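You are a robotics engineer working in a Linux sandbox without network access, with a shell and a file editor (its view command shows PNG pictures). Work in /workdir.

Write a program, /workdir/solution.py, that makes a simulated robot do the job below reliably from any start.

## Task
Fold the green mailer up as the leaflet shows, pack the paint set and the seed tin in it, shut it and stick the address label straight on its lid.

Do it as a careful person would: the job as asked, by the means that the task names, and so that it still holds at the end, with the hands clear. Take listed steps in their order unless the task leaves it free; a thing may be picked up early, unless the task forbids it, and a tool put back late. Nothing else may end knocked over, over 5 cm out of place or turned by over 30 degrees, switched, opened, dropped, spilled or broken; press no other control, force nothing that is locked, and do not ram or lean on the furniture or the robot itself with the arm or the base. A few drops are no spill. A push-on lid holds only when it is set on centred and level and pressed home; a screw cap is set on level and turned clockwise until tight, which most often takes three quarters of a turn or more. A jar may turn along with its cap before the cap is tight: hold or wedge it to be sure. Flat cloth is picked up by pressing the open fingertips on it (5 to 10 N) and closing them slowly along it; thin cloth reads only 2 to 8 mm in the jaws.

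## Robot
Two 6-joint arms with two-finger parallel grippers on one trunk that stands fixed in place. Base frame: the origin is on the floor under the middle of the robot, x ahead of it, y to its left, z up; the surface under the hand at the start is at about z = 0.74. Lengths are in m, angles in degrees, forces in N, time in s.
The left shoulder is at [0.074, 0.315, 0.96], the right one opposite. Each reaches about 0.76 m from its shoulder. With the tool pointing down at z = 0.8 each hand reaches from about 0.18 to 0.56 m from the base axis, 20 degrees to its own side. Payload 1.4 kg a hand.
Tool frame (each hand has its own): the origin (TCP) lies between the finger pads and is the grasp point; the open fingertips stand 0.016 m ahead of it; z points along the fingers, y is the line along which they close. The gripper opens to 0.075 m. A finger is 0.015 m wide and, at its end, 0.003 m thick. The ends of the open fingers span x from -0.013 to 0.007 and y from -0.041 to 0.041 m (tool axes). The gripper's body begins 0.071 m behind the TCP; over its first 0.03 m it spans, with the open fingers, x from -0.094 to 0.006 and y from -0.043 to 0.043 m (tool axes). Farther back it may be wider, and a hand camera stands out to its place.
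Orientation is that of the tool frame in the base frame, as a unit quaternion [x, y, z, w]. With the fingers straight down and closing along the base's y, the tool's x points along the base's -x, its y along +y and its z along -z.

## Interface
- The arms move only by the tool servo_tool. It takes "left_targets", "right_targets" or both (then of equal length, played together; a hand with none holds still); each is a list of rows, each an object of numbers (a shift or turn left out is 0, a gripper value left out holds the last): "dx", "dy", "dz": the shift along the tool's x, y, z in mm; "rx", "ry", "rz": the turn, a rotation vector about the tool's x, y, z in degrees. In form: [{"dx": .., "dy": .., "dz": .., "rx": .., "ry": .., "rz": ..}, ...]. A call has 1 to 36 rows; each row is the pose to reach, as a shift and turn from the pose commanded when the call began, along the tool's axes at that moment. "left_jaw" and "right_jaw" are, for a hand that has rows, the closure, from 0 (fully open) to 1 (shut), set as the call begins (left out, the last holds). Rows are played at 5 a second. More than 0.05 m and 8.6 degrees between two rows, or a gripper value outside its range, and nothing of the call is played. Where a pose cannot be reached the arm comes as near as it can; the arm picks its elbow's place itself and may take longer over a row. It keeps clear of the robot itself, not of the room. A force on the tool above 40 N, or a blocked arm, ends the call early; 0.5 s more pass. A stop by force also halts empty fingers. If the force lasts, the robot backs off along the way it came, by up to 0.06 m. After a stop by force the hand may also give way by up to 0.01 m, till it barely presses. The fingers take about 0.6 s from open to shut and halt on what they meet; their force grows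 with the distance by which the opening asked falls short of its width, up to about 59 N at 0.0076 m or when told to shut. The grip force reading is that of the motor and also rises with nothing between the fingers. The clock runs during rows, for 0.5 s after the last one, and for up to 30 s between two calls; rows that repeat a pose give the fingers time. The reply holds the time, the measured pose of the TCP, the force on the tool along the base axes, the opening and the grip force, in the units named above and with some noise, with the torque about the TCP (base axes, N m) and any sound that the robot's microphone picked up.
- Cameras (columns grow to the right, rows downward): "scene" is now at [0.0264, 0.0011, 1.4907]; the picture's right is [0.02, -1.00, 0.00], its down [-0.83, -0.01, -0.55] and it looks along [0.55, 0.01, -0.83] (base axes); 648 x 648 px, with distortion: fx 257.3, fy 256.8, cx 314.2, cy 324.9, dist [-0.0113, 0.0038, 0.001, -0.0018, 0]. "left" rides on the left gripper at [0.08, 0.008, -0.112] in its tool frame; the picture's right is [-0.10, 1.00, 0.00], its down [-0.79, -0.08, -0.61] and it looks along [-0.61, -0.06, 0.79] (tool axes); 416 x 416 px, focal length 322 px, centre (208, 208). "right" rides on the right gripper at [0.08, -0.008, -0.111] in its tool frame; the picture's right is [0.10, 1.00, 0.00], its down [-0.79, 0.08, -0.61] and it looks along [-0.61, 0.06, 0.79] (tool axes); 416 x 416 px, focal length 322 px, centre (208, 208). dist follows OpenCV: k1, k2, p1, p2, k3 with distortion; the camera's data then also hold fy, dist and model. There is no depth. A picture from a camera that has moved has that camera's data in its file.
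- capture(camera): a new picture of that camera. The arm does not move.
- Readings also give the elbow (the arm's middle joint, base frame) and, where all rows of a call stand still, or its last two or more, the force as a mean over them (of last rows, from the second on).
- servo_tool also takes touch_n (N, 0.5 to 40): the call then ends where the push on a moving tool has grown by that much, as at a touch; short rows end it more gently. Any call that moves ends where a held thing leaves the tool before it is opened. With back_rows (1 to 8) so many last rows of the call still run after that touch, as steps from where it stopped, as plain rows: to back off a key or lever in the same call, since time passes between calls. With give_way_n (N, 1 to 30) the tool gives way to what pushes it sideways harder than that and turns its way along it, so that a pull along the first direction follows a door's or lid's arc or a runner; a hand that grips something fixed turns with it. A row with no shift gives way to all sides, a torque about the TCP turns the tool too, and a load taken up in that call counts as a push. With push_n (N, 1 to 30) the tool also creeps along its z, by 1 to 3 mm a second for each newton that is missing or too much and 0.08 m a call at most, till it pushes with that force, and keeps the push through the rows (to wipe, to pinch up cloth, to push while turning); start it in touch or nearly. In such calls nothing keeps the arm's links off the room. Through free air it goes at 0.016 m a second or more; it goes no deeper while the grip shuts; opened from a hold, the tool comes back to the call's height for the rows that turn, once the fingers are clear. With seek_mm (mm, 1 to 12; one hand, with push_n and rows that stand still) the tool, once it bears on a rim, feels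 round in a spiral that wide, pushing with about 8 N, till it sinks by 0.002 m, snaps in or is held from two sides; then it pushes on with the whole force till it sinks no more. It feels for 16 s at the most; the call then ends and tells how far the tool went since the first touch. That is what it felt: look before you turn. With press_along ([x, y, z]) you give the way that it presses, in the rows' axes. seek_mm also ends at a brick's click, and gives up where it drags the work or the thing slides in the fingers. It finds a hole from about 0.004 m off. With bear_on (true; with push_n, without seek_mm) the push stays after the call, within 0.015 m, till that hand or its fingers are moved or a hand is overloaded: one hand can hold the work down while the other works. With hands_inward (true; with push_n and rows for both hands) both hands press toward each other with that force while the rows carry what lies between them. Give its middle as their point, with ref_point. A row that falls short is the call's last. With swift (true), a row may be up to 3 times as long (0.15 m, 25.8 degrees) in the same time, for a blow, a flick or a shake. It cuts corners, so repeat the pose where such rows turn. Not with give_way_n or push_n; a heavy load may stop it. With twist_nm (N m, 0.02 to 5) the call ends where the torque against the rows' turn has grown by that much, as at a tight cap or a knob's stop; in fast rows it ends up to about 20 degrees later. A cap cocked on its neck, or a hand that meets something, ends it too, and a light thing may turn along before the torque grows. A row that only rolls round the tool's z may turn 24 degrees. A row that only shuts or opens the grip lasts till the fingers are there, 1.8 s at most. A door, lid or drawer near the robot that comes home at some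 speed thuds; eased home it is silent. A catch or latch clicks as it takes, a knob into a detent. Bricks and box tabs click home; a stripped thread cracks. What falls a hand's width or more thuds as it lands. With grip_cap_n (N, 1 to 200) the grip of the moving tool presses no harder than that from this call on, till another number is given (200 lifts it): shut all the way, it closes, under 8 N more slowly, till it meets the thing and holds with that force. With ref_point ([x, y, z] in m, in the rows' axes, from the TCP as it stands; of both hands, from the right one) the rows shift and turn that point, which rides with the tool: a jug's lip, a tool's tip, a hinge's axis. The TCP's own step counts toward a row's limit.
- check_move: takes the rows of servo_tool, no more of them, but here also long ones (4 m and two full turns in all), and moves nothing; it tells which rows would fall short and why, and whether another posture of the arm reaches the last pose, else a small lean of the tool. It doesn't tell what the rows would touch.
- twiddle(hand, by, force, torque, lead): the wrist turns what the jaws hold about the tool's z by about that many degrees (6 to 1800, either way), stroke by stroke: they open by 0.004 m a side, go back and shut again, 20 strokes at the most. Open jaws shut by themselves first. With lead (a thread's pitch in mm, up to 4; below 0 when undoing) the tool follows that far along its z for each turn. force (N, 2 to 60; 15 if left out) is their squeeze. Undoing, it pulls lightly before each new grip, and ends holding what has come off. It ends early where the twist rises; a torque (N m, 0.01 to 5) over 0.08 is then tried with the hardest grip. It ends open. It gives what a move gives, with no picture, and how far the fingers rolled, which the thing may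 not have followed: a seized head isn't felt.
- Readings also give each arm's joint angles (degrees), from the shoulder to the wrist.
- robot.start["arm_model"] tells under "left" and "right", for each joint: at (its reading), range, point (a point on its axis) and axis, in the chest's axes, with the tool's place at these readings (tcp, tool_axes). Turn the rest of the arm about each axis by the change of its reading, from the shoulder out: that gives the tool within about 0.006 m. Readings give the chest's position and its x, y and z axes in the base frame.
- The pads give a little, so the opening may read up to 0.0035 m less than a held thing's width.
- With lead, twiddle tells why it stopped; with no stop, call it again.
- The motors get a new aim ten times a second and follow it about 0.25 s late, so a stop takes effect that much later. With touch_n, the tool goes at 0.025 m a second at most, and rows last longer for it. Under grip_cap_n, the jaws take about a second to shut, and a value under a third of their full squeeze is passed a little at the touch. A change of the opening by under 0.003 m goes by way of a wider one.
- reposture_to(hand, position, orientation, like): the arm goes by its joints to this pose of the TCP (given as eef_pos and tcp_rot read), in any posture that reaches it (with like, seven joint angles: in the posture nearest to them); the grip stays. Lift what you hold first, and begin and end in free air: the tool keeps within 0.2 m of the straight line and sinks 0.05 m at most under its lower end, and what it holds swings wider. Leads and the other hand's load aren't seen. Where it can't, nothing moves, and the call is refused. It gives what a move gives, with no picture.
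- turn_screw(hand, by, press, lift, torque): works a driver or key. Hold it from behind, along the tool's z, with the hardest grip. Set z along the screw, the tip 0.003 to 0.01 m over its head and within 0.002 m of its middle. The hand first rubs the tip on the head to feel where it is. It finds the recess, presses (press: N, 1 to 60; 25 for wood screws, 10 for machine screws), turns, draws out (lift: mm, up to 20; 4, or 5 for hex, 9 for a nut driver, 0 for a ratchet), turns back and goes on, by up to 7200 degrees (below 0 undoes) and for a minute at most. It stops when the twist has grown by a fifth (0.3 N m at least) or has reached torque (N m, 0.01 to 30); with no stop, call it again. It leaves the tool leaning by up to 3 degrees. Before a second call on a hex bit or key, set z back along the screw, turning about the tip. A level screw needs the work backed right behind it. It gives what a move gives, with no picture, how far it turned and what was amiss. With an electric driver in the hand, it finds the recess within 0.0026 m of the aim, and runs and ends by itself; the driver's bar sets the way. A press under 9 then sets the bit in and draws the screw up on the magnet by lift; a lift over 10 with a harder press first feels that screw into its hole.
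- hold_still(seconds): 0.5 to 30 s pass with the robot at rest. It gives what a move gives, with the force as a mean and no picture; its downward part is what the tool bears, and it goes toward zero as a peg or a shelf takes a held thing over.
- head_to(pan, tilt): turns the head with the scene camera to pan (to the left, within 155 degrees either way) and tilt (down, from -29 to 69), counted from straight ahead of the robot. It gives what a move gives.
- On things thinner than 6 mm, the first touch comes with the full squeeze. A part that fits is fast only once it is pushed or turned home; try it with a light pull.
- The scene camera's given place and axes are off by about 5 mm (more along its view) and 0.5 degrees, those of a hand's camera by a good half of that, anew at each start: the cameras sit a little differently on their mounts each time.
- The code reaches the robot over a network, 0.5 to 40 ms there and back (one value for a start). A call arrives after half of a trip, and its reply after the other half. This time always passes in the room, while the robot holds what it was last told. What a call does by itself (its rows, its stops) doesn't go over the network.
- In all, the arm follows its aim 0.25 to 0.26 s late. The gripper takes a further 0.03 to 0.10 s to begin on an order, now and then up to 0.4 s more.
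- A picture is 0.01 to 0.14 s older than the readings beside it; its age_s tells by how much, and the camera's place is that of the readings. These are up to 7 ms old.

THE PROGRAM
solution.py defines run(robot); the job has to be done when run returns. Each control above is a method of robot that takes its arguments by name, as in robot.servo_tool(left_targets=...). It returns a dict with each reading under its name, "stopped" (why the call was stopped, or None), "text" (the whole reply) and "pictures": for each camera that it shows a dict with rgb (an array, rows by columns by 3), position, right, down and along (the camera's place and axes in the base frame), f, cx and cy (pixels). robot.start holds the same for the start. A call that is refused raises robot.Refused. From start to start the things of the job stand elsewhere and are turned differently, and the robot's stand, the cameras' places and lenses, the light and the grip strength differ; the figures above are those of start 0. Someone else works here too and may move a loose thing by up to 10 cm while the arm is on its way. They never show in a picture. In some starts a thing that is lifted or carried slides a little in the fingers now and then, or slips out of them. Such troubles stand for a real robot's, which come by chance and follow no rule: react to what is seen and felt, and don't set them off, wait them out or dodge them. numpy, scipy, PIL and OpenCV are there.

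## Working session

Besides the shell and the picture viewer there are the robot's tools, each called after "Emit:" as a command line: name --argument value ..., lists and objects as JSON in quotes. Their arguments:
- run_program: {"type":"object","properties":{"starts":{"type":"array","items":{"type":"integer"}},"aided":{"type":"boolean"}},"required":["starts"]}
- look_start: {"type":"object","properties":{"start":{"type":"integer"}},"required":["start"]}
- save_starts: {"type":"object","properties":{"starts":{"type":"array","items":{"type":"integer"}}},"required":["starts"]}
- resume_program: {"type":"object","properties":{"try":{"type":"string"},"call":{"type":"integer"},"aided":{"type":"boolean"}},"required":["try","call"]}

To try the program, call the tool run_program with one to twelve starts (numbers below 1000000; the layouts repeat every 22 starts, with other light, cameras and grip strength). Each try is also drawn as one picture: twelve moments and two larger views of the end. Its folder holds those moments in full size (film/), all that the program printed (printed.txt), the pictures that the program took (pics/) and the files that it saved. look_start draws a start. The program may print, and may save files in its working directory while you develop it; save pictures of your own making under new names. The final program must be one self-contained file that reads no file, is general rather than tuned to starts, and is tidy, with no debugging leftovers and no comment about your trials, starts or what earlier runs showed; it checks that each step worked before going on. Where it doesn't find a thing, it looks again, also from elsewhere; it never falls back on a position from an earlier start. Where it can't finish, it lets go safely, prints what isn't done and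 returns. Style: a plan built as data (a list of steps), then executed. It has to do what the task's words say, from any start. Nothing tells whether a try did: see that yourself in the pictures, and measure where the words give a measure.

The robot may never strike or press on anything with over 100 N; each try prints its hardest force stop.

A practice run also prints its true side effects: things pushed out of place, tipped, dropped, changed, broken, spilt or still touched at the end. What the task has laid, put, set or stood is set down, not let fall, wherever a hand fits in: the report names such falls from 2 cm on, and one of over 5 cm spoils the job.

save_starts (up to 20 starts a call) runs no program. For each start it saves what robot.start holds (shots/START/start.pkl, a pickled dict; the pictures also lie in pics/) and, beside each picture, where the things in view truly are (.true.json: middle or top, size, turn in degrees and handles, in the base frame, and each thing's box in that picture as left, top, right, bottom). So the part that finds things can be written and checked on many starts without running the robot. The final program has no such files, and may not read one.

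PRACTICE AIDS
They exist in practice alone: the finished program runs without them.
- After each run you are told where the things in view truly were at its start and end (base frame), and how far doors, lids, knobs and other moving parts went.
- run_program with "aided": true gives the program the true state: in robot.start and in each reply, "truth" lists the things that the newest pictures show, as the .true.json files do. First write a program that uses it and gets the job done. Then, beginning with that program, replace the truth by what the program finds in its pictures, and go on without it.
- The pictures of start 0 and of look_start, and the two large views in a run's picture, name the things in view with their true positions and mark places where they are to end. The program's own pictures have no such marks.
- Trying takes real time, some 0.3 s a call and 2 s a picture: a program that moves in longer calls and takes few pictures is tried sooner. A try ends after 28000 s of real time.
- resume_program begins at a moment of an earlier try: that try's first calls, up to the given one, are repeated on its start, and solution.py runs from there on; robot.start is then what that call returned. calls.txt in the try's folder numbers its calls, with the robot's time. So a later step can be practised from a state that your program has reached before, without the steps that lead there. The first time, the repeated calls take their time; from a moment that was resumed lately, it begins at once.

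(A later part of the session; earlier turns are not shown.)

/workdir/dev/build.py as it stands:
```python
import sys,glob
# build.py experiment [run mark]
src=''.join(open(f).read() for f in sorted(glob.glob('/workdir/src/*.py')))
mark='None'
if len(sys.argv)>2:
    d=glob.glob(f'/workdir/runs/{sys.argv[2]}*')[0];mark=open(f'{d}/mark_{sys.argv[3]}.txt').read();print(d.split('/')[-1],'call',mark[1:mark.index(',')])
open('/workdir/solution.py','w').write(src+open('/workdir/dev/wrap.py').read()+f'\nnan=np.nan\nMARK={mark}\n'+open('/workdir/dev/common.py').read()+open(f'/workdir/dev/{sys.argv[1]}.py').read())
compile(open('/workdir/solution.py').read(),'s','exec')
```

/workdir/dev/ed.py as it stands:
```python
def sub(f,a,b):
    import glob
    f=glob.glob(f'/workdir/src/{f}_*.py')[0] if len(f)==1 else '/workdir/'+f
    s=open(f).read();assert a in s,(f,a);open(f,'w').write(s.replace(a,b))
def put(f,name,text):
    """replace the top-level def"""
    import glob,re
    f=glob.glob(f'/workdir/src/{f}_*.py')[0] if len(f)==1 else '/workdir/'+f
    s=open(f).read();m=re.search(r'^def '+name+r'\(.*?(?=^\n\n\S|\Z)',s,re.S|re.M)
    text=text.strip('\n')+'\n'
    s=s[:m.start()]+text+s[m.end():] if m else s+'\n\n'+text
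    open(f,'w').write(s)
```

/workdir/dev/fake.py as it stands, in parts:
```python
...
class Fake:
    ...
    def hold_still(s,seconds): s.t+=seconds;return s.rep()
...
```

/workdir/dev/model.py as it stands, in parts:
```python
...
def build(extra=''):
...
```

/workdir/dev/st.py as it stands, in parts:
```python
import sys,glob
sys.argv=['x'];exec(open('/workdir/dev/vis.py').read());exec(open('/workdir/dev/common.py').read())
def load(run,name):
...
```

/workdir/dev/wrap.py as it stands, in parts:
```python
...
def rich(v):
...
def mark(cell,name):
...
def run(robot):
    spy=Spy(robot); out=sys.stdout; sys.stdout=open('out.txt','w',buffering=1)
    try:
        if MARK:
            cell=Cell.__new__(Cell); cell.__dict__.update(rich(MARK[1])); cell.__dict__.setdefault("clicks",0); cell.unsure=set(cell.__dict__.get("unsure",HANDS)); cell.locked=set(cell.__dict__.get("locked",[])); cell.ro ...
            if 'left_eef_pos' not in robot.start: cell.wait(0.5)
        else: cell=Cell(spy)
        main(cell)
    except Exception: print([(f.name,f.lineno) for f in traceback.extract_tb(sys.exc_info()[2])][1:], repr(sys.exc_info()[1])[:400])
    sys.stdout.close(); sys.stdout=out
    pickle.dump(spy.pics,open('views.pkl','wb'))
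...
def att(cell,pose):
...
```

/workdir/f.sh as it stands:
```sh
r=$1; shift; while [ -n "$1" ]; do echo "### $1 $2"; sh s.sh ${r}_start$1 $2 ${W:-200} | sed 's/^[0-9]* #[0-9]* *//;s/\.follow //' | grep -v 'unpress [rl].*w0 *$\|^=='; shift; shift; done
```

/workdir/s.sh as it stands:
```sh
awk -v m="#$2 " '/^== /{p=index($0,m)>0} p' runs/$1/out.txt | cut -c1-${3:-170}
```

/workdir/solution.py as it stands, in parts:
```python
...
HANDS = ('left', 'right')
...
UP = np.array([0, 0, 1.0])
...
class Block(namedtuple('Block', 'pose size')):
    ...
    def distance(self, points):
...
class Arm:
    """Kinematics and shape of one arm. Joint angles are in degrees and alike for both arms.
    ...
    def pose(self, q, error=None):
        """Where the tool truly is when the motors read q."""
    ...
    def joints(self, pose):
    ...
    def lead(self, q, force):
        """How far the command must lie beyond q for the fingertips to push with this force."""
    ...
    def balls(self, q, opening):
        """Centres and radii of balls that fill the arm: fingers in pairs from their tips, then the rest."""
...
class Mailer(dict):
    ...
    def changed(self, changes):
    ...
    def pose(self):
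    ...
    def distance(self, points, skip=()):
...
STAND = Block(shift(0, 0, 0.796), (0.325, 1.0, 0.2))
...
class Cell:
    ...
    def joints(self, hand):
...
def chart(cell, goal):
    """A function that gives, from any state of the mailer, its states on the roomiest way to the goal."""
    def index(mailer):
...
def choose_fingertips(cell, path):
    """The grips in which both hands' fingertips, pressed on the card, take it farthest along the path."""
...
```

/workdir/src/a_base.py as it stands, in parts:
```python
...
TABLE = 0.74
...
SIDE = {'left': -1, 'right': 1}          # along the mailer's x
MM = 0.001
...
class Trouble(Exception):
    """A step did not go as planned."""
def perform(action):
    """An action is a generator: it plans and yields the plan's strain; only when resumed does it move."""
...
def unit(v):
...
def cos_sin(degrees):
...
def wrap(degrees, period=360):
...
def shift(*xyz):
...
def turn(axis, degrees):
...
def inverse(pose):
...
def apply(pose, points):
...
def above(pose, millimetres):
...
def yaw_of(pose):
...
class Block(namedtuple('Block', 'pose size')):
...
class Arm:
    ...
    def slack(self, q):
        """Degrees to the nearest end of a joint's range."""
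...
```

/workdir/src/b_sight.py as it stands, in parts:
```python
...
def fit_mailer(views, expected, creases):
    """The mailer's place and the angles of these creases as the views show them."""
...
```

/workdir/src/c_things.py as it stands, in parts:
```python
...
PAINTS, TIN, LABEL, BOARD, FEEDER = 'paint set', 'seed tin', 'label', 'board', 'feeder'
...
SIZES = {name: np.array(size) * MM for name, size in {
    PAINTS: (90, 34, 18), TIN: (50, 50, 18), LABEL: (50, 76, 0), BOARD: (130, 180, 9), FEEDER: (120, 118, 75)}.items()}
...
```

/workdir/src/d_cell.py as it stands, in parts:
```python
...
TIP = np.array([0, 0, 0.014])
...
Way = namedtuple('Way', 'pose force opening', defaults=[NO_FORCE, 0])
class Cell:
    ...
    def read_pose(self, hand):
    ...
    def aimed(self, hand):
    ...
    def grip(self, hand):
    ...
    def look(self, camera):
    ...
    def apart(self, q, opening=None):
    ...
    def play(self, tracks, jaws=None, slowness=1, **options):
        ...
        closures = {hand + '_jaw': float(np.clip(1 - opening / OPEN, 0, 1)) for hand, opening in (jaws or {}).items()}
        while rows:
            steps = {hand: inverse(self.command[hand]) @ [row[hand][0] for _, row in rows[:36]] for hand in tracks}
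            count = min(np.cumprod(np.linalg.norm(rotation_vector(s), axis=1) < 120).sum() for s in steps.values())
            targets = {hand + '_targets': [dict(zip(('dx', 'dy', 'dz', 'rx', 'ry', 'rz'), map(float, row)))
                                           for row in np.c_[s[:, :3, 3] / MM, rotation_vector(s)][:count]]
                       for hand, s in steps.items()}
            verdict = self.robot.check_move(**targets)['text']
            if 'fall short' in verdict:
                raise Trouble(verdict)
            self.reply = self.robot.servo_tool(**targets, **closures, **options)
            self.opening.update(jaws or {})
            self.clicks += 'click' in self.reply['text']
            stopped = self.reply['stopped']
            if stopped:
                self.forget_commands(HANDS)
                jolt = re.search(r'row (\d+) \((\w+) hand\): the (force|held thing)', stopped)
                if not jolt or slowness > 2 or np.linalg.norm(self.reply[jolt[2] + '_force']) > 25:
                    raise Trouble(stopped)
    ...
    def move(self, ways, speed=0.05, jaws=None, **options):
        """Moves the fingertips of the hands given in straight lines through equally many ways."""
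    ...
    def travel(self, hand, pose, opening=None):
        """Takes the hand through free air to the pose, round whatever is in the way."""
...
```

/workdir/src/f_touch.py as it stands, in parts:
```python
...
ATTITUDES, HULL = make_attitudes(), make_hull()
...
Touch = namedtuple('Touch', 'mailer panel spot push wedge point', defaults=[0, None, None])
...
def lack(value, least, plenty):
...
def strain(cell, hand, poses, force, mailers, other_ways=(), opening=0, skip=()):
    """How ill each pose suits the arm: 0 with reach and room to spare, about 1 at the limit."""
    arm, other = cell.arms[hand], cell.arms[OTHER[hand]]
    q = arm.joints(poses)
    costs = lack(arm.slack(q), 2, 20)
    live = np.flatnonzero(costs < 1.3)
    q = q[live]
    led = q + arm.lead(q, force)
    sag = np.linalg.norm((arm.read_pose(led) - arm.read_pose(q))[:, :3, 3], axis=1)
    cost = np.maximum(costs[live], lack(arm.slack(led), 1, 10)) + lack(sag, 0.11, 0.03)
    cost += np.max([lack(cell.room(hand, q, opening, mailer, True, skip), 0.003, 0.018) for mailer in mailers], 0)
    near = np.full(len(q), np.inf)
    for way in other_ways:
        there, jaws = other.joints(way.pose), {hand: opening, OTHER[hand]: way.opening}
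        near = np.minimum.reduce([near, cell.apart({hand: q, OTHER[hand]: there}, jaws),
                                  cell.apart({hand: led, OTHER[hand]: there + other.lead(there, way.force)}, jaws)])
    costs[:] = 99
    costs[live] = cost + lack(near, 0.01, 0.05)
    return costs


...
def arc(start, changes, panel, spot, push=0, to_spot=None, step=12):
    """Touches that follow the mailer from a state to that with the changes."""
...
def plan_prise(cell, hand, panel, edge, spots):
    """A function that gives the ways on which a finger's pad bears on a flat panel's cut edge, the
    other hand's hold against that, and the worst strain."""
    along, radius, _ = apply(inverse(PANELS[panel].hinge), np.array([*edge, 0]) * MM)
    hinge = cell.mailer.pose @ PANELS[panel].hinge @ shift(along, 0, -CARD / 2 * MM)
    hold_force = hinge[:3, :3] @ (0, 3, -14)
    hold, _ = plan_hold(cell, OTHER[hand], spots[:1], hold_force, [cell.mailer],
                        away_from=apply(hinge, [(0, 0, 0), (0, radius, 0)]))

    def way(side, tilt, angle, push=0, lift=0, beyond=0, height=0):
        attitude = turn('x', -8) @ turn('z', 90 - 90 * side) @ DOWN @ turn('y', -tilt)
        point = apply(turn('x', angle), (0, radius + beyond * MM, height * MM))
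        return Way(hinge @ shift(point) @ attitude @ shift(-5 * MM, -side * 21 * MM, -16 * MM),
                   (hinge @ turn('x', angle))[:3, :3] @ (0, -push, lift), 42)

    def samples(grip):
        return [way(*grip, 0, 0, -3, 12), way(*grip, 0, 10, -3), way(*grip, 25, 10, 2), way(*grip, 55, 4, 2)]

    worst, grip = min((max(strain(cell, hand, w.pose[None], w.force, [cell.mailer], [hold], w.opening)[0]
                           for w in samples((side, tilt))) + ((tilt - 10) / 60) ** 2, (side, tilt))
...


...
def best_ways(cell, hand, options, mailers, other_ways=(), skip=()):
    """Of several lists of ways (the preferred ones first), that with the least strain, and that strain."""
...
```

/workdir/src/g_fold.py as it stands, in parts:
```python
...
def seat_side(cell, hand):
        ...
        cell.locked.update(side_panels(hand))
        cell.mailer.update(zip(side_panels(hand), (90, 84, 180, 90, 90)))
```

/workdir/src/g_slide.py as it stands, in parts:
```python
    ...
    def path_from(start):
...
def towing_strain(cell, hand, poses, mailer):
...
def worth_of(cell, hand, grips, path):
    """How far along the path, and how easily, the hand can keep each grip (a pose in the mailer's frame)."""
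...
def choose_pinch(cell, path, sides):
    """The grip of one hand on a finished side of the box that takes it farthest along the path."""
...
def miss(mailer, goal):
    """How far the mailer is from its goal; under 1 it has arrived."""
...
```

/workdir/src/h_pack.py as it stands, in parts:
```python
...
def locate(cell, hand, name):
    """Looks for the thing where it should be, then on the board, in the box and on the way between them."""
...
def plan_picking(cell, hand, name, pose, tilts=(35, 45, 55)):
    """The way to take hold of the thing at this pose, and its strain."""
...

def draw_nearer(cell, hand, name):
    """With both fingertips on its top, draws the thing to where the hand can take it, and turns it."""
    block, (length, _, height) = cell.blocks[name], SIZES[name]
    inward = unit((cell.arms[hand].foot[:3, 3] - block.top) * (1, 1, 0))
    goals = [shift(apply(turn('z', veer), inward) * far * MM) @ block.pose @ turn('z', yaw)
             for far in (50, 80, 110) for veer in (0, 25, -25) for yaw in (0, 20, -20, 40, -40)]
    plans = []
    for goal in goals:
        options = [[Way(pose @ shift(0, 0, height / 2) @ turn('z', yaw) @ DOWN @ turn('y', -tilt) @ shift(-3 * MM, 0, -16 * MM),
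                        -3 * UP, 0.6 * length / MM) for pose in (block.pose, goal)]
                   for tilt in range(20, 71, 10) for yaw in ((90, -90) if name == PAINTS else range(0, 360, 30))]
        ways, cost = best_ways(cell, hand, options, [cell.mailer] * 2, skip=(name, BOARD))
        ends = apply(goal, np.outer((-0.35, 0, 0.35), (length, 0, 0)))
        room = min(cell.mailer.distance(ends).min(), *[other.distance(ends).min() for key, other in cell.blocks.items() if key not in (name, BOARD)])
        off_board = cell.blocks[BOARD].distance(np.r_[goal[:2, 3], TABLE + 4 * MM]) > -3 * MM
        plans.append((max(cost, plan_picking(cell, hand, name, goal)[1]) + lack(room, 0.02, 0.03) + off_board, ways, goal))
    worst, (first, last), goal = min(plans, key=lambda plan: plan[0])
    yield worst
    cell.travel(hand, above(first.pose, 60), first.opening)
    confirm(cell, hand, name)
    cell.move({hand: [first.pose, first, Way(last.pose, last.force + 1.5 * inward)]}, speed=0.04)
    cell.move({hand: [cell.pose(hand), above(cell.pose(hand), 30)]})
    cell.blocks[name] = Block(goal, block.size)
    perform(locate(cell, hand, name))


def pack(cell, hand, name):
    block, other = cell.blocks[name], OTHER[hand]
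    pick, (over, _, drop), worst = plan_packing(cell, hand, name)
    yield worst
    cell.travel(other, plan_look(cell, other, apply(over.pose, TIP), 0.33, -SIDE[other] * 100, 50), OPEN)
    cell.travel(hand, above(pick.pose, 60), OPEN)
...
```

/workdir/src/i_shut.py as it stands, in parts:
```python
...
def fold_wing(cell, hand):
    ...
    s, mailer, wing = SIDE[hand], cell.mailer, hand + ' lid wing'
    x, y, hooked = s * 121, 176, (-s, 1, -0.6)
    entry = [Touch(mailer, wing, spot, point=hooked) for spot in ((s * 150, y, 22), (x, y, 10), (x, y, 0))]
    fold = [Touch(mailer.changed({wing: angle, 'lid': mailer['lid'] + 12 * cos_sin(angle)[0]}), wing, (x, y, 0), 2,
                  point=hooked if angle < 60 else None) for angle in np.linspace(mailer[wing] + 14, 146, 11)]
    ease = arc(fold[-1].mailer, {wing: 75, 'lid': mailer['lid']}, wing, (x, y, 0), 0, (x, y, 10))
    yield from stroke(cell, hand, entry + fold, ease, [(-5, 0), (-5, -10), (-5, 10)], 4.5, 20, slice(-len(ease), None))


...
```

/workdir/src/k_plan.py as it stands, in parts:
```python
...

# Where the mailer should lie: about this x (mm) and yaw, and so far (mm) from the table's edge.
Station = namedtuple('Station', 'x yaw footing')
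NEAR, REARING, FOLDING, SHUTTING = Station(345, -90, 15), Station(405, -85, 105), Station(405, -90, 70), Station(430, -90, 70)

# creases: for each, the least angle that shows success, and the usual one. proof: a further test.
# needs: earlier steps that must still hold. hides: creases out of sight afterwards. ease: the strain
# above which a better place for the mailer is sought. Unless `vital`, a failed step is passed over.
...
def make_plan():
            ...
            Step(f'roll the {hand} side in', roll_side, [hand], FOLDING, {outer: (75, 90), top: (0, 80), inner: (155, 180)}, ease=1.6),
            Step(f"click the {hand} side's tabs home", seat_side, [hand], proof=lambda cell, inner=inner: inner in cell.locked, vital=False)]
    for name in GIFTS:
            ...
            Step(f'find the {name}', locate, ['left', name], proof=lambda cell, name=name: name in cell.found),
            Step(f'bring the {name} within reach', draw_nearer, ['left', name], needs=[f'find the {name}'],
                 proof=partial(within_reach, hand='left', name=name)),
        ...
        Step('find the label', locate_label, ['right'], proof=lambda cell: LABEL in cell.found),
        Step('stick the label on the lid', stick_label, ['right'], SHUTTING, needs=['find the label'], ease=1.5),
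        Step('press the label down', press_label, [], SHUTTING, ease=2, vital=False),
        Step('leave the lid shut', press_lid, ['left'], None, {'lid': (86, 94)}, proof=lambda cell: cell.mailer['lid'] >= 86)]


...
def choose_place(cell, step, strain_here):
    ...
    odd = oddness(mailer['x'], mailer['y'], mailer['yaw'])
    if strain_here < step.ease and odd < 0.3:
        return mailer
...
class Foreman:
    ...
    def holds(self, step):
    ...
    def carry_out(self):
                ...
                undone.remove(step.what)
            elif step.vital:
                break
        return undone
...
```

```bash
cd /workdir && cat src/g_slide.py
```

```text
# -------------------------------------------------------------------------------------- sliding

PLACES = {'x': np.arange(250, 631, 10), 'y': np.arange(-240, 301, 10), 'yaw': np.arange(-180, 180, 5)}
SLIDING_SPOTS = MM * np.array([(s * x, y, CARD) for s in (1, -1) for x, y in (
    (125, 20), (125, -20), (190, 0), (50, 0), (50, -88), (50, 88), (45, 150), (45, 200), (35, 255))])


def clearances(cell):
    """For all PLACES of the mailer: how far it stays from other things, and its weight from the table's edge."""
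    points = placed(cell.mailer.stack(), RIM_PANEL, RIM_POINT)[::3]
    points = apply(turn('z', PLACES['yaw']) @ inverse(cell.mailer.pose), points)[..., :2] / MM
    steps = np.arange(-600, 1000, 5)
    floor = np.stack(np.meshgrid(steps * MM, steps * MM, TABLE + 5 * MM, indexing='ij'), -1)[:, :, 0]
    free = np.min([block.distance(floor) for block in cell.blocks.values()], 0)
    rows, columns = [((PLACES[key] - steps[0]) // 5) for key in 'xy']
    room = np.stack([np.min([free[np.ix_(rows + i, columns + j)] for i, j in np.round(turned / 5).astype(int)], 0)
                     for turned in points], -1)
    return room, np.broadcast_to((PLACES['x'][:, None, None] + points[..., 0].mean(1)) * MM - cell.table_edge, room.shape)


def chart(cell, goal):
    """A function that gives, from any state of the mailer, its states on the roomiest way to the goal."""
    def index(mailer):
        return np.array([np.abs(wrap(values - mailer[key], 360 if key == 'yaw' else 1e4)).argmin() for key, values in PLACES.items()])

    room, footing = clearances(cell)
    toll = 3 * lack(room, 0.01, 0.035) + 30 * lack(room, -0.003, 0.008) + 10 * lack(footing, 0.04, 0.08)
    toll[[0, -1]] = toll[:, [0, -1]] = 1e6
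    moves = np.indices((3, 3, 3)).reshape(3, -1).T - 1
    lengths = np.linalg.norm(moves * (1, 1, 1.5), axis=1)
    to_go, last = np.full(toll.shape, 1e12), None
    to_go[tuple(index(goal))] = 0
    while not np.array_equal(to_go, last):
        last, to_go = to_go, np.minimum(to_go, grey_erosion(to_go, structure=-lengths.reshape(3, 3, 3), mode='wrap') + toll)

    def path_from(start):
        trail = [index(start)]
        while to_go[tuple(trail[-1] % toll.shape)] > 0:
            ahead = to_go[tuple(((trail[-1] + moves) % toll.shape).T)]
            trail.append(trail[-1] + moves[(ahead + np.where(lengths, lengths, np.inf)).argmin()])
        path = np.array([[values[0] + i * (values[1] - values[0]) for i, values in zip(place, PLACES.values())] for place in trail], float)
        ends = [(mailer['x'], mailer['y'], near[2] + wrap(mailer['yaw'] - near[2])) for mailer, near in ((start, path[0]), (goal, path[-1]))]
        path = uniform_filter1d(np.vstack([[ends[0]] * 2, path[1:-1], [ends[1]] * 2]), 3, axis=0, mode='nearest')
        return [start.changed(dict(zip(PLACES, place))) for place in path]

    return path_from


def towing_strain(cell, hand, poses, mailer):
    arm = cell.arms[hand]
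    return (strain(cell, hand, poses, -6 * UP, [mailer], skip=cell.locked) + lack(arm.slack(arm.joints(above(poses, 40))), 4, 14)
            + lack(apply(poses, TIP)[:, 0] - cell.table_edge, 0.02, 0.04))


def worth_of(cell, hand, grips, path):
    """How far along the path, and how easily, the hand can keep each grip (a pose in the mailer's frame)."""
    costs = np.array([towing_strain(cell, hand, state.pose @ grips, state) for state in path])
    return (np.cumprod(costs < 1.2, 0) * (1 - costs / 3))[3:].sum(0)


def choose_pinch(cell, path, sides):
    """The grip of one hand on a finished side of the box that takes it farthest along the path."""
    options = []
    for side in sides:
        grips = np.array([shift(SIDE[side] * 90 * MM, 0, 56 * MM) @ turn('z', roll) @ DOWN @ turn('y', -tilt)
                          for roll in (90, -90) for tilt in (20, 10, 30, 40, 50)])
        for hand in HANDS:
            options += zip(worth_of(cell, hand, grips, path), [{hand: grip} for grip in grips])
    return max(options, key=lambda option: option[0])


def choose_fingertips(cell, path):
    """The grips in which both hands' fingertips, pressed on the card, take it farthest along the path."""
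    mailer, middle, options = cell.mailer, path[len(path) // 3].pose, []
    spots = SLIDING_SPOTS[mailer.distance(apply(mailer.pose, SLIDING_SPOTS)) < 3 * MM]
    if mailer['lid'] > 80:
        spots = np.array([(60, 10, 64), (-60, 10, 64)]) * MM
    for hand in HANDS:
        x, y, _ = (spots - apply(inverse(middle), cell.arms[hand].foot[:3, 3])).T
        grips = np.vstack([shift(spots) @ turn('z', np.degrees(np.arctan2(y, x))) @ turn('x', SIDE[hand] * lean) @ DOWN
                           @ turn('y', -tilt) @ shift(0, 0, -16 * MM) for lean in (0, 15) for tilt in range(10, 51, 10)])
        options.append(list(zip(worth_of(cell, hand, grips, path), grips)))
    pairs = [(min(a_worth, b_worth) * np.interp(np.linalg.norm((a - b)[:2, 3]), (0.08, 0.18, 0.35), (0, 0.3, 1)), dict(zip(HANDS, (a, b))))
             for a_worth, a in options[0] for b_worth, b in options[1]]
    best, poses = (0, {}), np.array([state.pose for state in path])
    for worth, grips in sorted(pairs, key=lambda pair: -pair[0]):
        if worth <= best[0]:
            break
        apart = cell.apart({hand: cell.arms[hand].joints(poses @ grips[hand]) for hand in HANDS}, dict.fromkeys(HANDS, 0))
        best = max(best, (worth * np.cumprod(~(apart < 0.025)).mean(), grips), key=lambda pair: pair[0])
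    return best


def miss(mailer, goal):
    """How far the mailer is from its goal; under 1 it has arrived."""
    return max(np.hypot(goal['x'] - mailer['x'], goal['y'] - mailer['y']) / 10, abs(wrap(goal['yaw'] - mailer['yaw'])) / 4)


def tow(cell, grips, path_from):
    """Takes the mailer along its path, looking after each short move, for as long as the grips last."""
    opening, weight = (0, 6) if len(grips) > 1 else (36, 1.5)
    poses = {hand: cell.mailer.pose @ grip for hand, grip in grips.items()}
    for hand, pose in poses.items():
        cell.travel(hand, above(pose, 20 + opening / 2), opening)
    cell.move({hand: [pose] for hand, pose in poses.items()}, speed=0.04)
    cell.move({hand: [Way(pose, -weight * UP)] * 3 for hand, pose in poses.items()}, jaws=dict.fromkeys(grips, 0), grip_cap_n=40)
    slips = dict.fromkeys(grips, np.zeros(3))
    for count in range(15):
        path = path_from(cell.mailer)
        ahead = path[3]
        poses = {hand: ahead.pose @ shift(slips[hand]) @ grip for hand, grip in grips.items()}
        joints = {**cell.aim, **{hand: cell.arms[hand].joints(pose) for hand, pose in poses.items()}}
        worst = max(towing_strain(cell, hand, pose[None], ahead)[0] for hand, pose in poses.items())
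        if count and (miss(cell.mailer, path[-1]) < 0.6 or worst > 1.5 or cell.apart(joints) < 0.02
                      or max(map(np.linalg.norm, slips.values())) > 0.04):
            break
        forces = {hand: weight * (0.45 * unit(apply(pose, TIP) - apply(cell.aimed(hand), TIP)) - UP) for hand, pose in poses.items()}
        try:
            cell.move({hand: [Way(cell.aimed(hand), forces[hand]), Way(poses[hand], forces[hand])] for hand in grips})
        except Trouble:
            break
        cell.mailer = fit_mailer([cell.look('scene')], path[2], [])
        slips = {hand: apply(inverse(cell.mailer.pose) @ poses[hand], TIP) - apply(grip, TIP) for hand, grip in grips.items()}
    cell.move({hand: [cell.pose(hand)] * 2 + [above(cell.pose(hand), 30 + opening / 2)] for hand in grips},
              jaws=dict.fromkeys(grips, opening))


def slide(cell, goal):
    """Slides the mailer over the table to the goal, or as near to it as it will go."""
    path_from, left = chart(cell, goal), [np.inf] * 2
    sides = [side for side in SIDE if side + ' inner wall' in cell.locked and cell.mailer['lid'] < 30]
    while miss(cell.mailer, goal) > 1:
        path = path_from(cell.mailer)
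        worth, grips = choose_pinch(cell, path[:30], sides) if sides else choose_fingertips(cell, path[:12])
        if not worth or len(path) >= min(left[:-1]):
            return
        left.append(len(path))
        tow(cell, grips, path_from)
        cell.mailer = fit_mailer([cell.look('scene')], cell.mailer, [])
```

```bash
cd /workdir && sh f.sh 078 16 1076 16 1328 16 1363 | cut -c1-170; sh f.sh 078 1 773 | cut -c1-170;  sh f.sh 078 16 469 | tail -19 | cut -c1-170
```

```text
### 16 1076
fold_wing strain 0.58 hold [lean30@-135 cam@-118] [ -5. -10.] push [lean70@-45 cam@-135] [lean70@-22 cam@-121] [lean60@-26 cam@-126]
  strain 0.6 
.press l[-8,-13,4] e[-3,-3,-3] F[0.3,0.0,-14.6] w0 
r[120,102,115] e[-1,1,-1] F[1.0,-0.6,0.8] w0 
r[120,91,116] e[-1,0,-1] F[0.4,-0.2,0.2] w0 
r[124,63,117] e[0,-4,-4] F[-2.1,-0.3,-0.2] w0 
r[125,56,117] e[3,2,-3] F[-0.9,-1.2,0.5] w0 
r[118,43,117] e[1,0,-3] F[-0.8,-1.8,1.0] w0 
r[112,37,117] e[1,-1,-4] F[-1.6,-1.7,1.3] w0 
r[105,40,125] e[1,6,2] F[-2.5,-1.4,0.5] w0 
r[97,46,126] e[2,14,2] F[-1.8,-3.7,-0.2] w0 
r[92,53,129] e[7,19,2] F[-3.8,-2.8,-0.4] w0 
r[82,59,130] e[6,21,3] F[-3.7,-3.0,-0.6] w0 
r[75,63,130] e[9,20,2] F[-4.4,-1.6,-0.5] w0 
r[65,69,129] e[6,20,1] F[-2.0,-1.6,-0.4] w0 
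r[61,71,127] e[8,15,1] F[-3.3,-0.9,-0.3] w0 
.wait l[-10,-13,4] e[-5,-3,-3] F[0.3,-0.2,-14.6] w0 r[61,71,127] e[8,15,1] F[-2.9,-1.0,-0.2] w0 B=90 lid=5 Rw=34
.stroke r[109,43,127] e[1,4,2] F[-0.2,-0.7,-0.7] w0 
  seen x=398 y=-3 yaw=-101 B=91 Rw=23 | Lt-7
  seen | Lt-7
  FAILED
### 16 1328
l[-11,-39,83] e[-1,-2,-7] F[0.1,-0.4,0.5] w0 lid=80 tuck=97
l[-10,-37,83] e[0,1,2] F[0.2,0.2,-1.0] w0 
l[-10,-39,71] e[0,1,-2] F[0.2,-0.0,-1.2] w0 lid=87 tuck=92
l[-10,-39,64] e[0,1,0] F[0.2,0.3,-2.1] w0 lid=91 tuck=88
.wait l[-10,-39,64] e[0,1,0] F[0.2,0.2,-2.0] w0 r[192,-9,235] e[0,-1,0] F[0.1,-0.1,0.3] w0 
  seen lid=90 tuck=86 | F+7 Lt-6 Rt-7
### 16 1363
  strain 0.3 -> slide 430 -10 -90 
.tow l[-59,11,69] e[2,2,3] F[0.0,-0.1,-0.3] w0 r[59,13,71] e[-3,4,5] F[-0.7,0.4,-1.1] w0 
.tow l[-61,11,67] e[0,2,1] F[0.3,0.1,-6.5] w0 r[59,11,68] e[-2,2,3] F[0.7,-0.4,-6.4] w0 
.tow l[-61,27,67] e[-2,2,2] F[1.3,3.7,-7.7] w0 r[67,59,69] e[5,17,4] F[-0.5,0.8,-6.3] w0 
.tow l[-60,30,67] e[-5,5,1] F[1.5,2.7,-6.5] w0 r[70,79,57] e[11,11,-8] F[0.5,-0.5,-3.1] w0 
.tow l[-62,19,96] e[-1,2,-1] F[-0.4,-0.5,0.2] w0 r[66,75,88] e[0,1,1] F[0.0,-0.0,-0.3] w0 
  tow [-61, 9] [61, 9] 2x -> 411 -3 -108
.tow l[-61,11,68] e[0,2,3] F[0.5,0.5,-0.9] w0 r[58,12,70] e[-4,3,5] F[0.5,-0.4,-0.2] w0 
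.tow l[-62,10,66] e[-1,1,1] F[0.3,0.2,-6.8] w0 r[58,10,67] e[-4,1,2] F[2.3,-0.9,-4.8] w0 
.tow l[-62,4,65] e[0,3,0] F[-0.8,-3.6,-6.0] w0 r[60,34,69] e[1,14,4] F[0.6,0.0,-4.3] w0 
.tow l[-62,-5,65] e[0,2,0] F[-0.2,-3.3,-6.0] w0 r[54,44,69] e[0,14,4] F[0.8,-0.1,-4.6] w0 
.tow l[-62,-11,66] e[-1,3,0] F[0.5,-3.3,-6.0] w0 r[49,51,70] e[-1,12,5] F[-0.8,0.7,-5.7] w0 
.tow l[-61,-18,65] e[-2,3,0] F[0.7,-4.2,-5.2] w0 r[41,59,70] e[-2,11,5] F[-0.9,0.7,-5.7] w0 
.tow l[-63,-16,95] e[-3,1,0] F[0.4,0.2,-0.5] w0 r[40,59,102] e[-1,0,2] F[-0.9,0.5,-0.6] w0 
  tow [-61, 9] [61, 9] 4x -> 411 -3 -108
  seen x=413 yaw=-108 | F+7 B+6 lid-7 Lt-6 Rt-7
.stick_label r[265,104,79] e[0,0,0] F[-0.2,0.6,0.2] w36 
.stick_label r[263,111,142] e[-1,1,1] F[-0.1,-0.5,0.6] w0 
.stick_label r[24,-32,77] e[1,0,-1] F[-0.1,-0.2,0.1] w0 
.press l[18,26,69] e[-2,1,0] F[0.6,0.2,-3.6] w0 
.stick_label r[19,-84,108] e[0,0,0] F[0.0,0.1,-0.3] w10 
  seen | F+7 B+6 lid-7 Lt-6 Rt-7
### 1 773
  strain 0.3 
.press l[-19,-2,3] e[1,-2,-3] F[-0.2,-0.1,-13.9] w1 
.prise r[220,-4,5] e[14,-7,-2] F[-4.6,2.7,-9.0] w42 
.prise r[188,-2,11] e[-17,-5,4] F[-9.9,1.9,-4.2] w43 l[-20,-3,4] e[0,-3,-2] F[3.2,-0.2,-14.4] w1 
.prise r[131,-7,61] e[-54,-10,9] F[-0.8,0.8,-2.1] w42 
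.wait l[-21,-3,3] e[-1,-3,-2] F[3.2,-0.3,-14.3] w1 r[131,-7,61] e[-54,-10,9] F[-0.8,0.8,-2.1] w42 y=64 Lo=0
.prise r[221,2,25] e[0,-1,-2] F[0.1,-0.6,1.7] w42 l[-23,-3,3] e[-3,-2,-2] F[0.2,-0.3,-14.2] w1 
.prise r[218,-3,5] e[13,-6,-2] F[-4.1,1.6,-7.3] w42 
.prise r[177,6,17] e[-28,3,9] F[-0.8,0.9,-2.1] w42 l[-21,-3,4] e[0,-3,-2] F[3.4,-0.2,-14.5] w1 
.prise r[138,1,60] e[-25,-2,4] F[-0.1,0.5,-1.2] w42 
.wait l[-21,-3,4] e[0,-3,-2] F[3.4,-0.2,-14.5] w1 r[138,1,60] e[-26,-2,4] F[-0.1,0.4,-1.1] w42 
.prise r[222,1,30] e[2,-2,-3] F[-0.2,-0.7,1.7] w42 l[-24,-2,3] e[-3,-2,-3] F[0.4,-0.2,-14.2] w1 
.unpress l[-22,1,31] e[-1,1,0] F[0.1,-0.3,0.1] w1 
  seen y=63 | Ri-7
  seen | Ri-7
  FAILED
   way1 0.7 [lean20@60 cam@-88] J4:8 Rw#25:9 ap65 sag0
   way2 1.2 [lean30@45 cam@-86] J4:10 feeder#14:4 ap92 sag7
fold_ear strain 1.24 hold [lean20@-90 cam@-122] [-30. -18.] push [lean20@-30 cam@-106] [lean50@-30 cam@-87] [lean60@-39 cam@-132] [lean50@-45 cam@-102]
.press l[-32,-21,4] e[-2,-3,-2] F[-0.0,-0.1,-14.6] w0 
r[148,83,15] e[17,6,3] F[-2.9,-1.3,-2.4] w0 
r[136,61,16] e[4,-7,2] F[-1.1,0.2,-0.1] w0 
r[134,58,16] e[0,0,0] F[-0.0,0.1,0.6] w0 
r[128,43,21] e[-1,0,0] F[0.9,-0.6,0.9] w0 
r[118,30,22] e[-2,1,0] F[1.2,-0.5,1.5] w0 
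r[108,22,21] e[-1,0,-2] F[1.1,-0.5,1.1] w0 
r[96,15,20] e[1,-1,-3] F[0.5,-0.4,0.9] w0 
r[80,18,21] e[-1,1,0] F[0.6,-0.2,0.7] w0 
r[67,23,20] e[-1,1,0] F[2.0,-1.3,1.5] w0 
r[58,31,18] e[0,1,-1] F[0.6,-0.2,0.8] w0 
.wait l[-34,-19,4] e[-4,-1,-3] F[0.4,-0.5,-14.5] w0 r[58,31,18] e[0,2,-1] F[0.7,-0.2,0.7] w0 x=404 y=-6 yaw=-91 Lfe=85 Rbe=1
.stroke r[116,23,20] e[0,2,1] F[0.2,-0.1,0.4] w0 
  seen x=404 y=-7 yaw=-91 |
  seen |
  FAILED
```

```bash
cd /workdir && cat dev/st.py; grep -n "SIZES =" -A2 src/c_things.py; cat > dev/t40.py <<'E'
import sys;sys.path.insert(0,'/workdir/dev');sys.path.insert(0,'/workdir')
from st import *
import solution as S
from solution import *
cell=load('078_start18',182)
goal=cell.mailer.changed(dict(x=390,y=70,yaw=-80))
pf=chart(cell,goal);w,grips=choose_fingertips(cell,pf(cell.mailer)[:12])
h='left';arm=cell.arms[h];pose=cell.mailer.pose@grips[h];q=arm.joints(pose);led=q+arm.lead(q,-6*UP)
print(q,led,arm.error.round(1))
for qq in (q,led):
    c,r=arm.balls(qq,0);d=STAND.distance(c)-r;print(d.argmin(),d.min()*1000,c[d.argmin()]*1000)
a=Arm(h);a.joint_error=lambda q,e:0
c,r=a.balls(led,0);d=STAND.distance(c)-r;print('read',d.argmin(),d.min()*1000,c[d.argmin()]*1000)
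E
python3 dev/t40.py
```

```text
import sys,glob
sys.argv=['x'];exec(open('/workdir/dev/vis.py').read());exec(open('/workdir/dev/common.py').read())
def load(run,name):
    cell=Cell.__new__(Cell);cell.__dict__.update(rich(eval(open(glob.glob(f'/workdir/runs/{run}*')[0]+f'/mark_{name}.txt').read(),dict(nan=np.nan))[1]));return cell
7:SIZES = {name: np.array(size) * MM for name, size in {
8-    PAINTS: (90, 34, 18), TIN: (50, 50, 18), LABEL: (50, 76, 0), BOARD: (130, 180, 9), FEEDER: (120, 118, 75)}.items()}
9-
[ -6.6  15.6 144.8   7.3   0.5  -2. ] [ -6.6  16.6 145.5   7.7   0.4  -1.9] [ 0.1 -0.1  0.4  2.7 -0.2  1.7 15.7 -3.3 -3.7  0.2 -1.3  1.1 -0.8  1.7  0.   0.  -0.   0.  -0.1  0.   0.2]
28 8.4632793112479 [194.  283.1 862.7]
28 1.6039736220632637 [187.1 284.  861.4]
read 28 -6.582780159470398 [178.9 281.5 857.8]
```

```bash
cd /workdir && python3 - <<'E'
import sys;sys.path.insert(0,'dev')
from ed import *
sub('f',"""    sag = np.linalg.norm((arm.read_pose(led) - arm.read_pose(q))[:, :3, 3], axis=1)
    cost = np.maximum(costs[live], lack(arm.slack(led), 1, 10)) + lack(sag, 0.11, 0.03)
""","""    command = arm.read_pose(led)
    sag = np.linalg.norm((command - arm.read_pose(q))[:, :3, 3], axis=1)
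    cost = np.maximum(costs[live], lack(arm.slack(led), 1, 10)) + lack(sag, 0.11, 0.03)
    cost += lack(cell.blocks['stand'].distance(apply(command, (0.087, 0, -0.121))), 0.026, 0.033)
""")
sub('d',"""            if 'fall short' in verdict:
                raise Trouble(verdict)
""","""            if "robot's body" in verdict:
                self.blocks['stand'] = Block(STAND.pose, np.add(self.blocks['stand'].size, 0.015))
            if 'fall short' in verdict:
                raise Trouble(verdict)
""")
sub('f',"hinge[:3, :3] @ (0, 3, -14)","hinge[:3, :3] @ (0, 4.5, -17)")
sub('i',"""    x, y, hooked = s * 121, 176, (-s, 1, -0.6)
    entry = [Touch(mailer, wing, spot, point=hooked) for spot in ((s * 150, y, 22), (x, y, 10), (x, y, 0))]
    fold = [Touch(mailer.changed({wing: angle, 'lid': mailer['lid'] + 12 * cos_sin(angle)[0]}), wing, (x, y, 0), 2,
                  point=hooked if angle < 60 else None) for angle in np.linspace(mailer[wing] + 14, 146, 11)]
    ease = arc(fold[-1].mailer, {wing: 75, 'lid': mailer['lid']}, wing, (x, y, 0), 0, (x, y, 10))
""","""    x, hooked = s * 122, (-s, 1, -0.6)
    entry = [Touch(mailer, wing, spot, point=hooked) for spot in ((s * 150, 165, 22), (x, 165, 10), (x, 165, 0))]
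    fold = [Touch(mailer.changed({wing: angle, 'lid': mailer['lid'] + 12 * cos_sin(angle)[0]}), wing,
                  (x, np.interp(angle, (50, 110), (165, 176)), 0), 2, point=hooked if angle < 60 else None)
            for angle in np.linspace(mailer[wing] + 14, 146, 11)]
    ease = arc(fold[-1].mailer, {wing: 75, 'lid': mailer['lid']}, wing, (x, 176, 0), 0, (x, 176, 10))
""")
put('h','draw_nearer','''
def draw_nearer(cell, hand, name):
    """Hooks the fingertips behind the thing and draws it to where the hand can take it. The paint
    set is drawn by one end, so that it swings round."""
    block, (length, width, _) = cell.blocks[name], SIZES[name]
    x, y, _ = block.top - cell.arms[hand].foot[:3, 3]
    askew = wrap(np.degrees(np.arctan2(y, x)) - 90 - yaw_of(block.pose))
    facing, share = block.pose @ turn('z', 180 * round(askew / 180) if name == PAINTS else askew), np.linspace(0, 1, 5)
    if name == PAINTS:
        courses = [(facing @ shift(-end, 0, 0) @ turn('z', -np.sign(end) * swing * share) @ shift(end, 0, 0), end)
                   for end in (length / 3, -length / 3) for swing in (30, 50, 70)]
    else:
        courses = [(facing @ turn('z', veer) @ shift(np.outer(share, (0, -0.05, 0))), 0) for veer in (0, 25, -25)]
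    attitudes, plans = ATTITUDES[ATTITUDES[:, 2, 2] < -0.45], []
    for poses, end in courses:
        tips = [apply(pose, (end, width / 2 + gap * MM, 0)) for pose, gap in zip(poses, (22, 12, 8, 5, 3))]
        options = [list(map(Way, stroke)) for stroke in shift(tips) @ attitudes[:, None] @ shift(-TIP)]
        ways, cost = best_ways(cell, hand, options, [cell.mailer] * len(tips), skip=(name, BOARD))
        swept = apply(poses, np.outer((-0.35, 0, 0.35), (length, 0, 0)))
        room = min(thing.distance(swept).min() for key, thing in [*cell.blocks.items(), (None, cell.mailer)] if key not in (name, BOARD))
        off_board = cell.blocks[BOARD].distance(np.r_[poses[-1, :2, 3], TABLE + 4 * MM]) > -3 * MM
        goal = Block(poses[-1], block.size)
        plans.append((cost + min(plan_picking(cell, hand, name, goal.pose)[1], 2) + min(lack(room, 0.01, 0.03), 1) + off_board, cost, ways, goal))
    _, worst, ways, goal = min(plans, key=lambda plan: plan[0])
    yield worst
    cell.travel(hand, above(ways[0].pose, 45), 0)
    cell.found.discard(name)
    cell.move({hand: ways + [above(ways[-1].pose, 35)]}, speed=0.03)
    cell.blocks[name] = goal
    perform(locate(cell, hand, name))
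''')
E
cat > dev/t41.py <<'E'
import sys;sys.path.insert(0,'/workdir/dev')
exec(open('/workdir/dev/st.py').read())
cell=load('078_start11',968);b=cell.blocks[PAINTS];print(b.top*1000,yaw_of(b.pose),cell.blocks[BOARD].top*1000,yaw_of(cell.blocks[BOARD].pose))
t=time.time();g=draw_nearer(cell,'left',PAINTS);print(next(g),time.time()-t)
for p in g.gi_frame.f_locals['plans']: print(round(p[0],2),round(p[1],2),att(cell,p[2][0].pose),p[3].top*1000,round(yaw_of(p[3].pose)),round(plan_picking(cell,'left',PAINTS,p[3].pose)[1],2))
for r in (560,600,630,650,670,690): print(r,[round(min(plan_picking(cell,'left',PAINTS,shift(0.06+r*MM,0.36,0.758)@turn('z',y+5))[1],9),1).item() if 0 else f"{plan_picking(cell,'left',PAINTS,shift(0.06+r*MM,0.36,0.758)@turn('z',y+5))[1]:.1f}" for y in range(0,91,15)])
E
python3 dev/t41.py
```

```text
[708.1 393.1 767. ] 94.50000000000001 [666.8 391.3 749. ] 93.5
0.0 0.7136814594268799
2.0 0.0 [lean50@-88 cam@-178] [692.9 396.  767. ] -115 99.0
0.05 0.0 [lean50@-88 cam@-178] [684.4 402.  767. ] -136 0.05
0.0 0.0 [lean50@-88 cam@-178] [678.5 410.6 767. ] -156 0.0
2.0 0.0 [lean50@-88 cam@-178] [693.5 388.  767. ] -55 99.0
0.0 0.0 [lean50@-88 cam@-178] [686.1 380.7 767. ] -35 0.0
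0.0 0.0 [lean50@-88 cam@-178] [681.6 371.3 767. ] -15 0.0
560 ['0.0', '0.0', '0.0', '0.0', '0.0', '0.0', '99.0']
600 ['0.0', '0.0', '0.0', '0.0', '0.0', '99.0', '99.0']
630 ['0.0', '0.0', '0.0', '0.1', '99.0', '99.0', '99.0']
650 ['0.2', '0.0', '0.3', '1.0', '99.0', '99.0', '99.0']
670 ['1.0', '1.0', '1.0', '99.0', '99.0', '99.0', '99.0']
690 ['99.0', '1.7', '99.0', '99.0', '99.0', '99.0', '99.0']
```

```bash
cd /workdir && python3 - <<'E'
import sys;sys.path.insert(0,'dev')
from ed import *
G='src/g_slide.py'
sub(G,"[{hand: grip} for grip in grips])","[{hand: Way(grip, -1.5 * UP, 36)} for grip in grips])")
sub(G,"""    if mailer['lid'] > 80:
        spots = np.array([(60, 10, 64), (-60, 10, 64)]) * MM
""","")
sub(G,"""key=lambda pair: pair[0])
    return best
""",'''key=lambda pair: pair[0])
    return best[0], {hand: Way(grip, -6 * UP) for hand, grip in best[1].items()}


def choose_flanks(cell, path):
    """The grips in which the hands, with the shut box between them, take it farthest along the path."""
    worths, grips = [], {}
    for hand, s in SIDE.items():
        attitudes = ATTITUDES[(s * ATTITUDES[:, 0, 2] < -0.6) & (ATTITUDES[:, 2, 2] < -0.5)]
        poses = shift(s * 97 * MM, 0, 35 * MM) @ attitudes @ shift(-TIP)
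        worth = worth_of(cell, hand, poses, path)
        worths.append(worth.max())
        grips[hand] = Way(poses[worth.argmax()], np.array([-5 * s, 0, 0]))
    return min(worths), grips
''')
put(G,'tow','''
def tow(cell, grips, path_from):
    """Takes the mailer along its path, looking after each short move, for as long as the grips (ways
    in the mailer's frame) last."""
    def force(hand):
        return cell.mailer.pose[:3, :3] @ grips[hand].force

    def clear(hand, pose):
        return shift(-unit(force(hand)) * (24 + grips[hand].opening / 2) * MM) @ pose

    poses = {hand: cell.mailer.pose @ grip.pose for hand, grip in grips.items()}
    for hand, pose in poses.items():
        cell.travel(hand, clear(hand, pose), grips[hand].opening)
    cell.move({hand: [pose] for hand, pose in poses.items()}, speed=0.04)
    cell.move({hand: [Way(pose, force(hand))] * 3 for hand, pose in poses.items()}, jaws=dict.fromkeys(grips, 0), grip_cap_n=40)
    slips = dict.fromkeys(grips, np.zeros(3))
    for count in range(15):
        path = path_from(cell.mailer)
        ahead = path[3]
        poses = {hand: ahead.pose @ shift(slips[hand]) @ grip.pose for hand, grip in grips.items()}
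        joints = {**cell.aim, **{hand: cell.arms[hand].joints(pose) for hand, pose in poses.items()}}
        worst = max(towing_strain(cell, hand, pose[None], ahead)[0] for hand, pose in poses.items())
        if count and (miss(cell.mailer, path[-1]) < 0.6 or worst > 1.5 or cell.apart(joints) < 0.02
                      or max(map(np.linalg.norm, slips.values())) > 0.04):
            break
        forces = {hand: force(hand) - 0.45 * force(hand)[2] * unit(apply(pose, TIP) - apply(cell.aimed(hand), TIP))
                  for hand, pose in poses.items()}
        try:
            cell.move({hand: [Way(cell.aimed(hand), forces[hand]), Way(poses[hand], forces[hand])] for hand in grips})
        except Trouble:
            break
        cell.mailer = fit_mailer([cell.look('scene')], path[2], [])
        slips = {hand: apply(inverse(cell.mailer.pose) @ poses[hand], TIP) - apply(grip.pose, TIP) for hand, grip in grips.items()}
    cell.move({hand: [cell.pose(hand)] * 2 + [clear(hand, cell.pose(hand))] for hand in grips},
              jaws={hand: grip.opening for hand, grip in grips.items()})
''')
sub(G,"""    sides = [side for side in SIDE if side + ' inner wall' in cell.locked and cell.mailer['lid'] < 30]
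""","""    sides = [side for side in SIDE if side + ' inner wall' in cell.locked]
""")
sub(G,"""        worth, grips = choose_pinch(cell, path[:30], sides) if sides else choose_fingertips(cell, path[:12])
""","""        if cell.mailer['lid'] > 30:
            worth, grips = choose_flanks(cell, path[:12])
        else:
            worth, grips = choose_pinch(cell, path[:30], sides) if sides else choose_fingertips(cell, path[:12])
""")
sub('k',"""# Where the mailer should lie: about this x (mm) and yaw, and so far (mm) from the table's edge.
Station = namedtuple('Station', 'x yaw footing')
NEAR, REARING, FOLDING, SHUTTING = Station(345, -90, 15), Station(405, -85, 105), Station(405, -90, 70), Station(430, -90, 70)
""","""# Where the mailer should lie: about this x (mm) and yaw, and so far (mm) from the table's edge.
# It is left at a place that suits the step unless that is odder than `leeway`.
Station = namedtuple('Station', 'x yaw footing leeway')
NEAR, REARING, FOLDING = Station(345, -90, 15, 0.3), Station(405, -85, 105, 0.3), Station(405, -90, 70, 0.3)
SHUTTING, LABELLING = Station(430, -90, 70, 0.6), Station(430, -90, 60, 3)
""")
sub('k',"odd < 0.3:","odd < station.leeway:")
sub('k',"""seat_side, [hand], proof=lambda cell, inner=inner: inner in cell.locked, vital=False)]""","""seat_side, [hand], None, {inner: (155, 180)}, [f'roll the {hand} side in'],
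                 lambda cell, inner=inner: inner in cell.locked, vital=False)]""")
sub('k',"['right'], SHUTTING, needs=['find the label'], ease=1.5)","['right'], LABELLING, needs=['find the label'], ease=1.8)")
sub('k',"press_label, [], SHUTTING,","press_label, [], LABELLING,")
sub('src/g_fold.py',"(90, 84, 180, 90, 90)","(90, 90, 180, 90, 90)")
E
python3 dev/build.py r1 078_start21 726;  OMP_NUM_THREADS=1 timeout 20 python3 dev/fake.py 2>&1 | head -3 | cut -c1-150; head -5 tmp/out.txt
```

```text
078_start21 call 726
== 0s #726 roll_side left 
  strain 0.3 
4 #731  .roll_side r[91,-11,38] e[11,-13,-28] F[0.7,0.2,0.8] w59 
10 #736  .roll_side l[-87,-1,77] e[11,1,11] F[-0.5,-0.5,0.4] w45 
11 #739  .roll_side l[-68,-11,65] e[13,-10,1] F[-0.1,-0.2,0.2] w40 
```

```bash
cd /workdir && cat dev/build.py; python3 - <<'E'
import sys;sys.path.insert(0,'dev')
from ed import *
sub('k',"""            elif step.vital:
""","""            elif step.vital or not all(self.holds(self.steps[need]) for need in step.needs):
""")
E
```

```text
import sys,glob
# build.py experiment [run mark]
src=''.join(open(f).read() for f in sorted(glob.glob('/workdir/src/*.py')))
mark='None'
if len(sys.argv)>2:
    d=glob.glob(f'/workdir/runs/{sys.argv[2]}*')[0];mark=open(f'{d}/mark_{sys.argv[3]}.txt').read();print(d.split('/')[-1],'call',mark[1:mark.index(',')])
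open('/workdir/solution.py','w').write(src+open('/workdir/dev/wrap.py').read()+f'\nnan=np.nan\nMARK={mark}\n'+open('/workdir/dev/common.py').read()+open(f'/workdir/dev/{sys.argv[1]}.py').read())
compile(open('/workdir/solution.py').read(),'s','exec')
```

```bash
cd /workdir && cat > dev/build.py <<'E'
import sys,glob
# build.py experiment [run mark]...
src=''.join(open(f).read() for f in sorted(glob.glob('/workdir/src/*.py')))
marks=[]
for r,m in zip(sys.argv[2::2],sys.argv[3::2]):
    d=sorted(glob.glob(f'/workdir/runs/{r}*'))[0];mark=open(f'{d}/mark_{m}.txt').read();print(d.split('/')[-1],'call',mark[1:mark.index(',')]);marks.append(mark)
open('/workdir/solution.py','w').write(src+open('/workdir/dev/wrap.py').read()+f'\nnan=np.nan\nMARKS=[{",".join(marks)}]\nMARK=MARKS[0] if MARKS else None\n'+open('/workdir/dev/common.py').read()+open(f'/workdir/dev/{sys.argv[1]}.py').read())
compile(open('/workdir/solution.py').read(),'s','exec')
E
python3 - <<'E'
import sys;sys.path.insert(0,'/workdir/dev')
from ed import *
sub('dev/wrap.py',"""        if MARK:
""","""        if MARKS:
            MARK=min(MARKS,key=lambda m:sum(np.linalg.norm(rich(m[1]['command'])[h][:3,3]-robot.start[h+'_eef_pos']) for h in HANDS)) if 'left_eef_pos' in robot.start else MARKS[0]
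            if len(MARKS)>1 and 'left_eef_pos' not in robot.start:
                o=robot.hold_still(seconds=0.5);MARK=min(MARKS,key=lambda m:sum(np.linalg.norm(rich(m[1]['command'])[h][:3,3]-o[h+'_eef_pos']) for h in HANDS));MARK=(MARK[0]+1,MARK[1])
""")
sub('dev/st.py',"glob.glob(f'/workdir/runs/{run}*')[0]","sorted(glob.glob(f'/workdir/runs/{run}*'))[0]")
E
python3 dev/build.py r1 078_start21 726 078_start10 632;  OMP_NUM_THREADS=1 timeout 20 python3 dev/fake.py 2>&1 | head -3 | cut -c1-150; head -3 tmp/out.txt
```

```text
078_start21 call 726
078_start10 call 632
== 0s #726 roll_side left 
  strain 0.3 
4 #731  .roll_side r[91,-11,38] e[11,-13,-28] F[0.7,0.2,0.8] w59 
```

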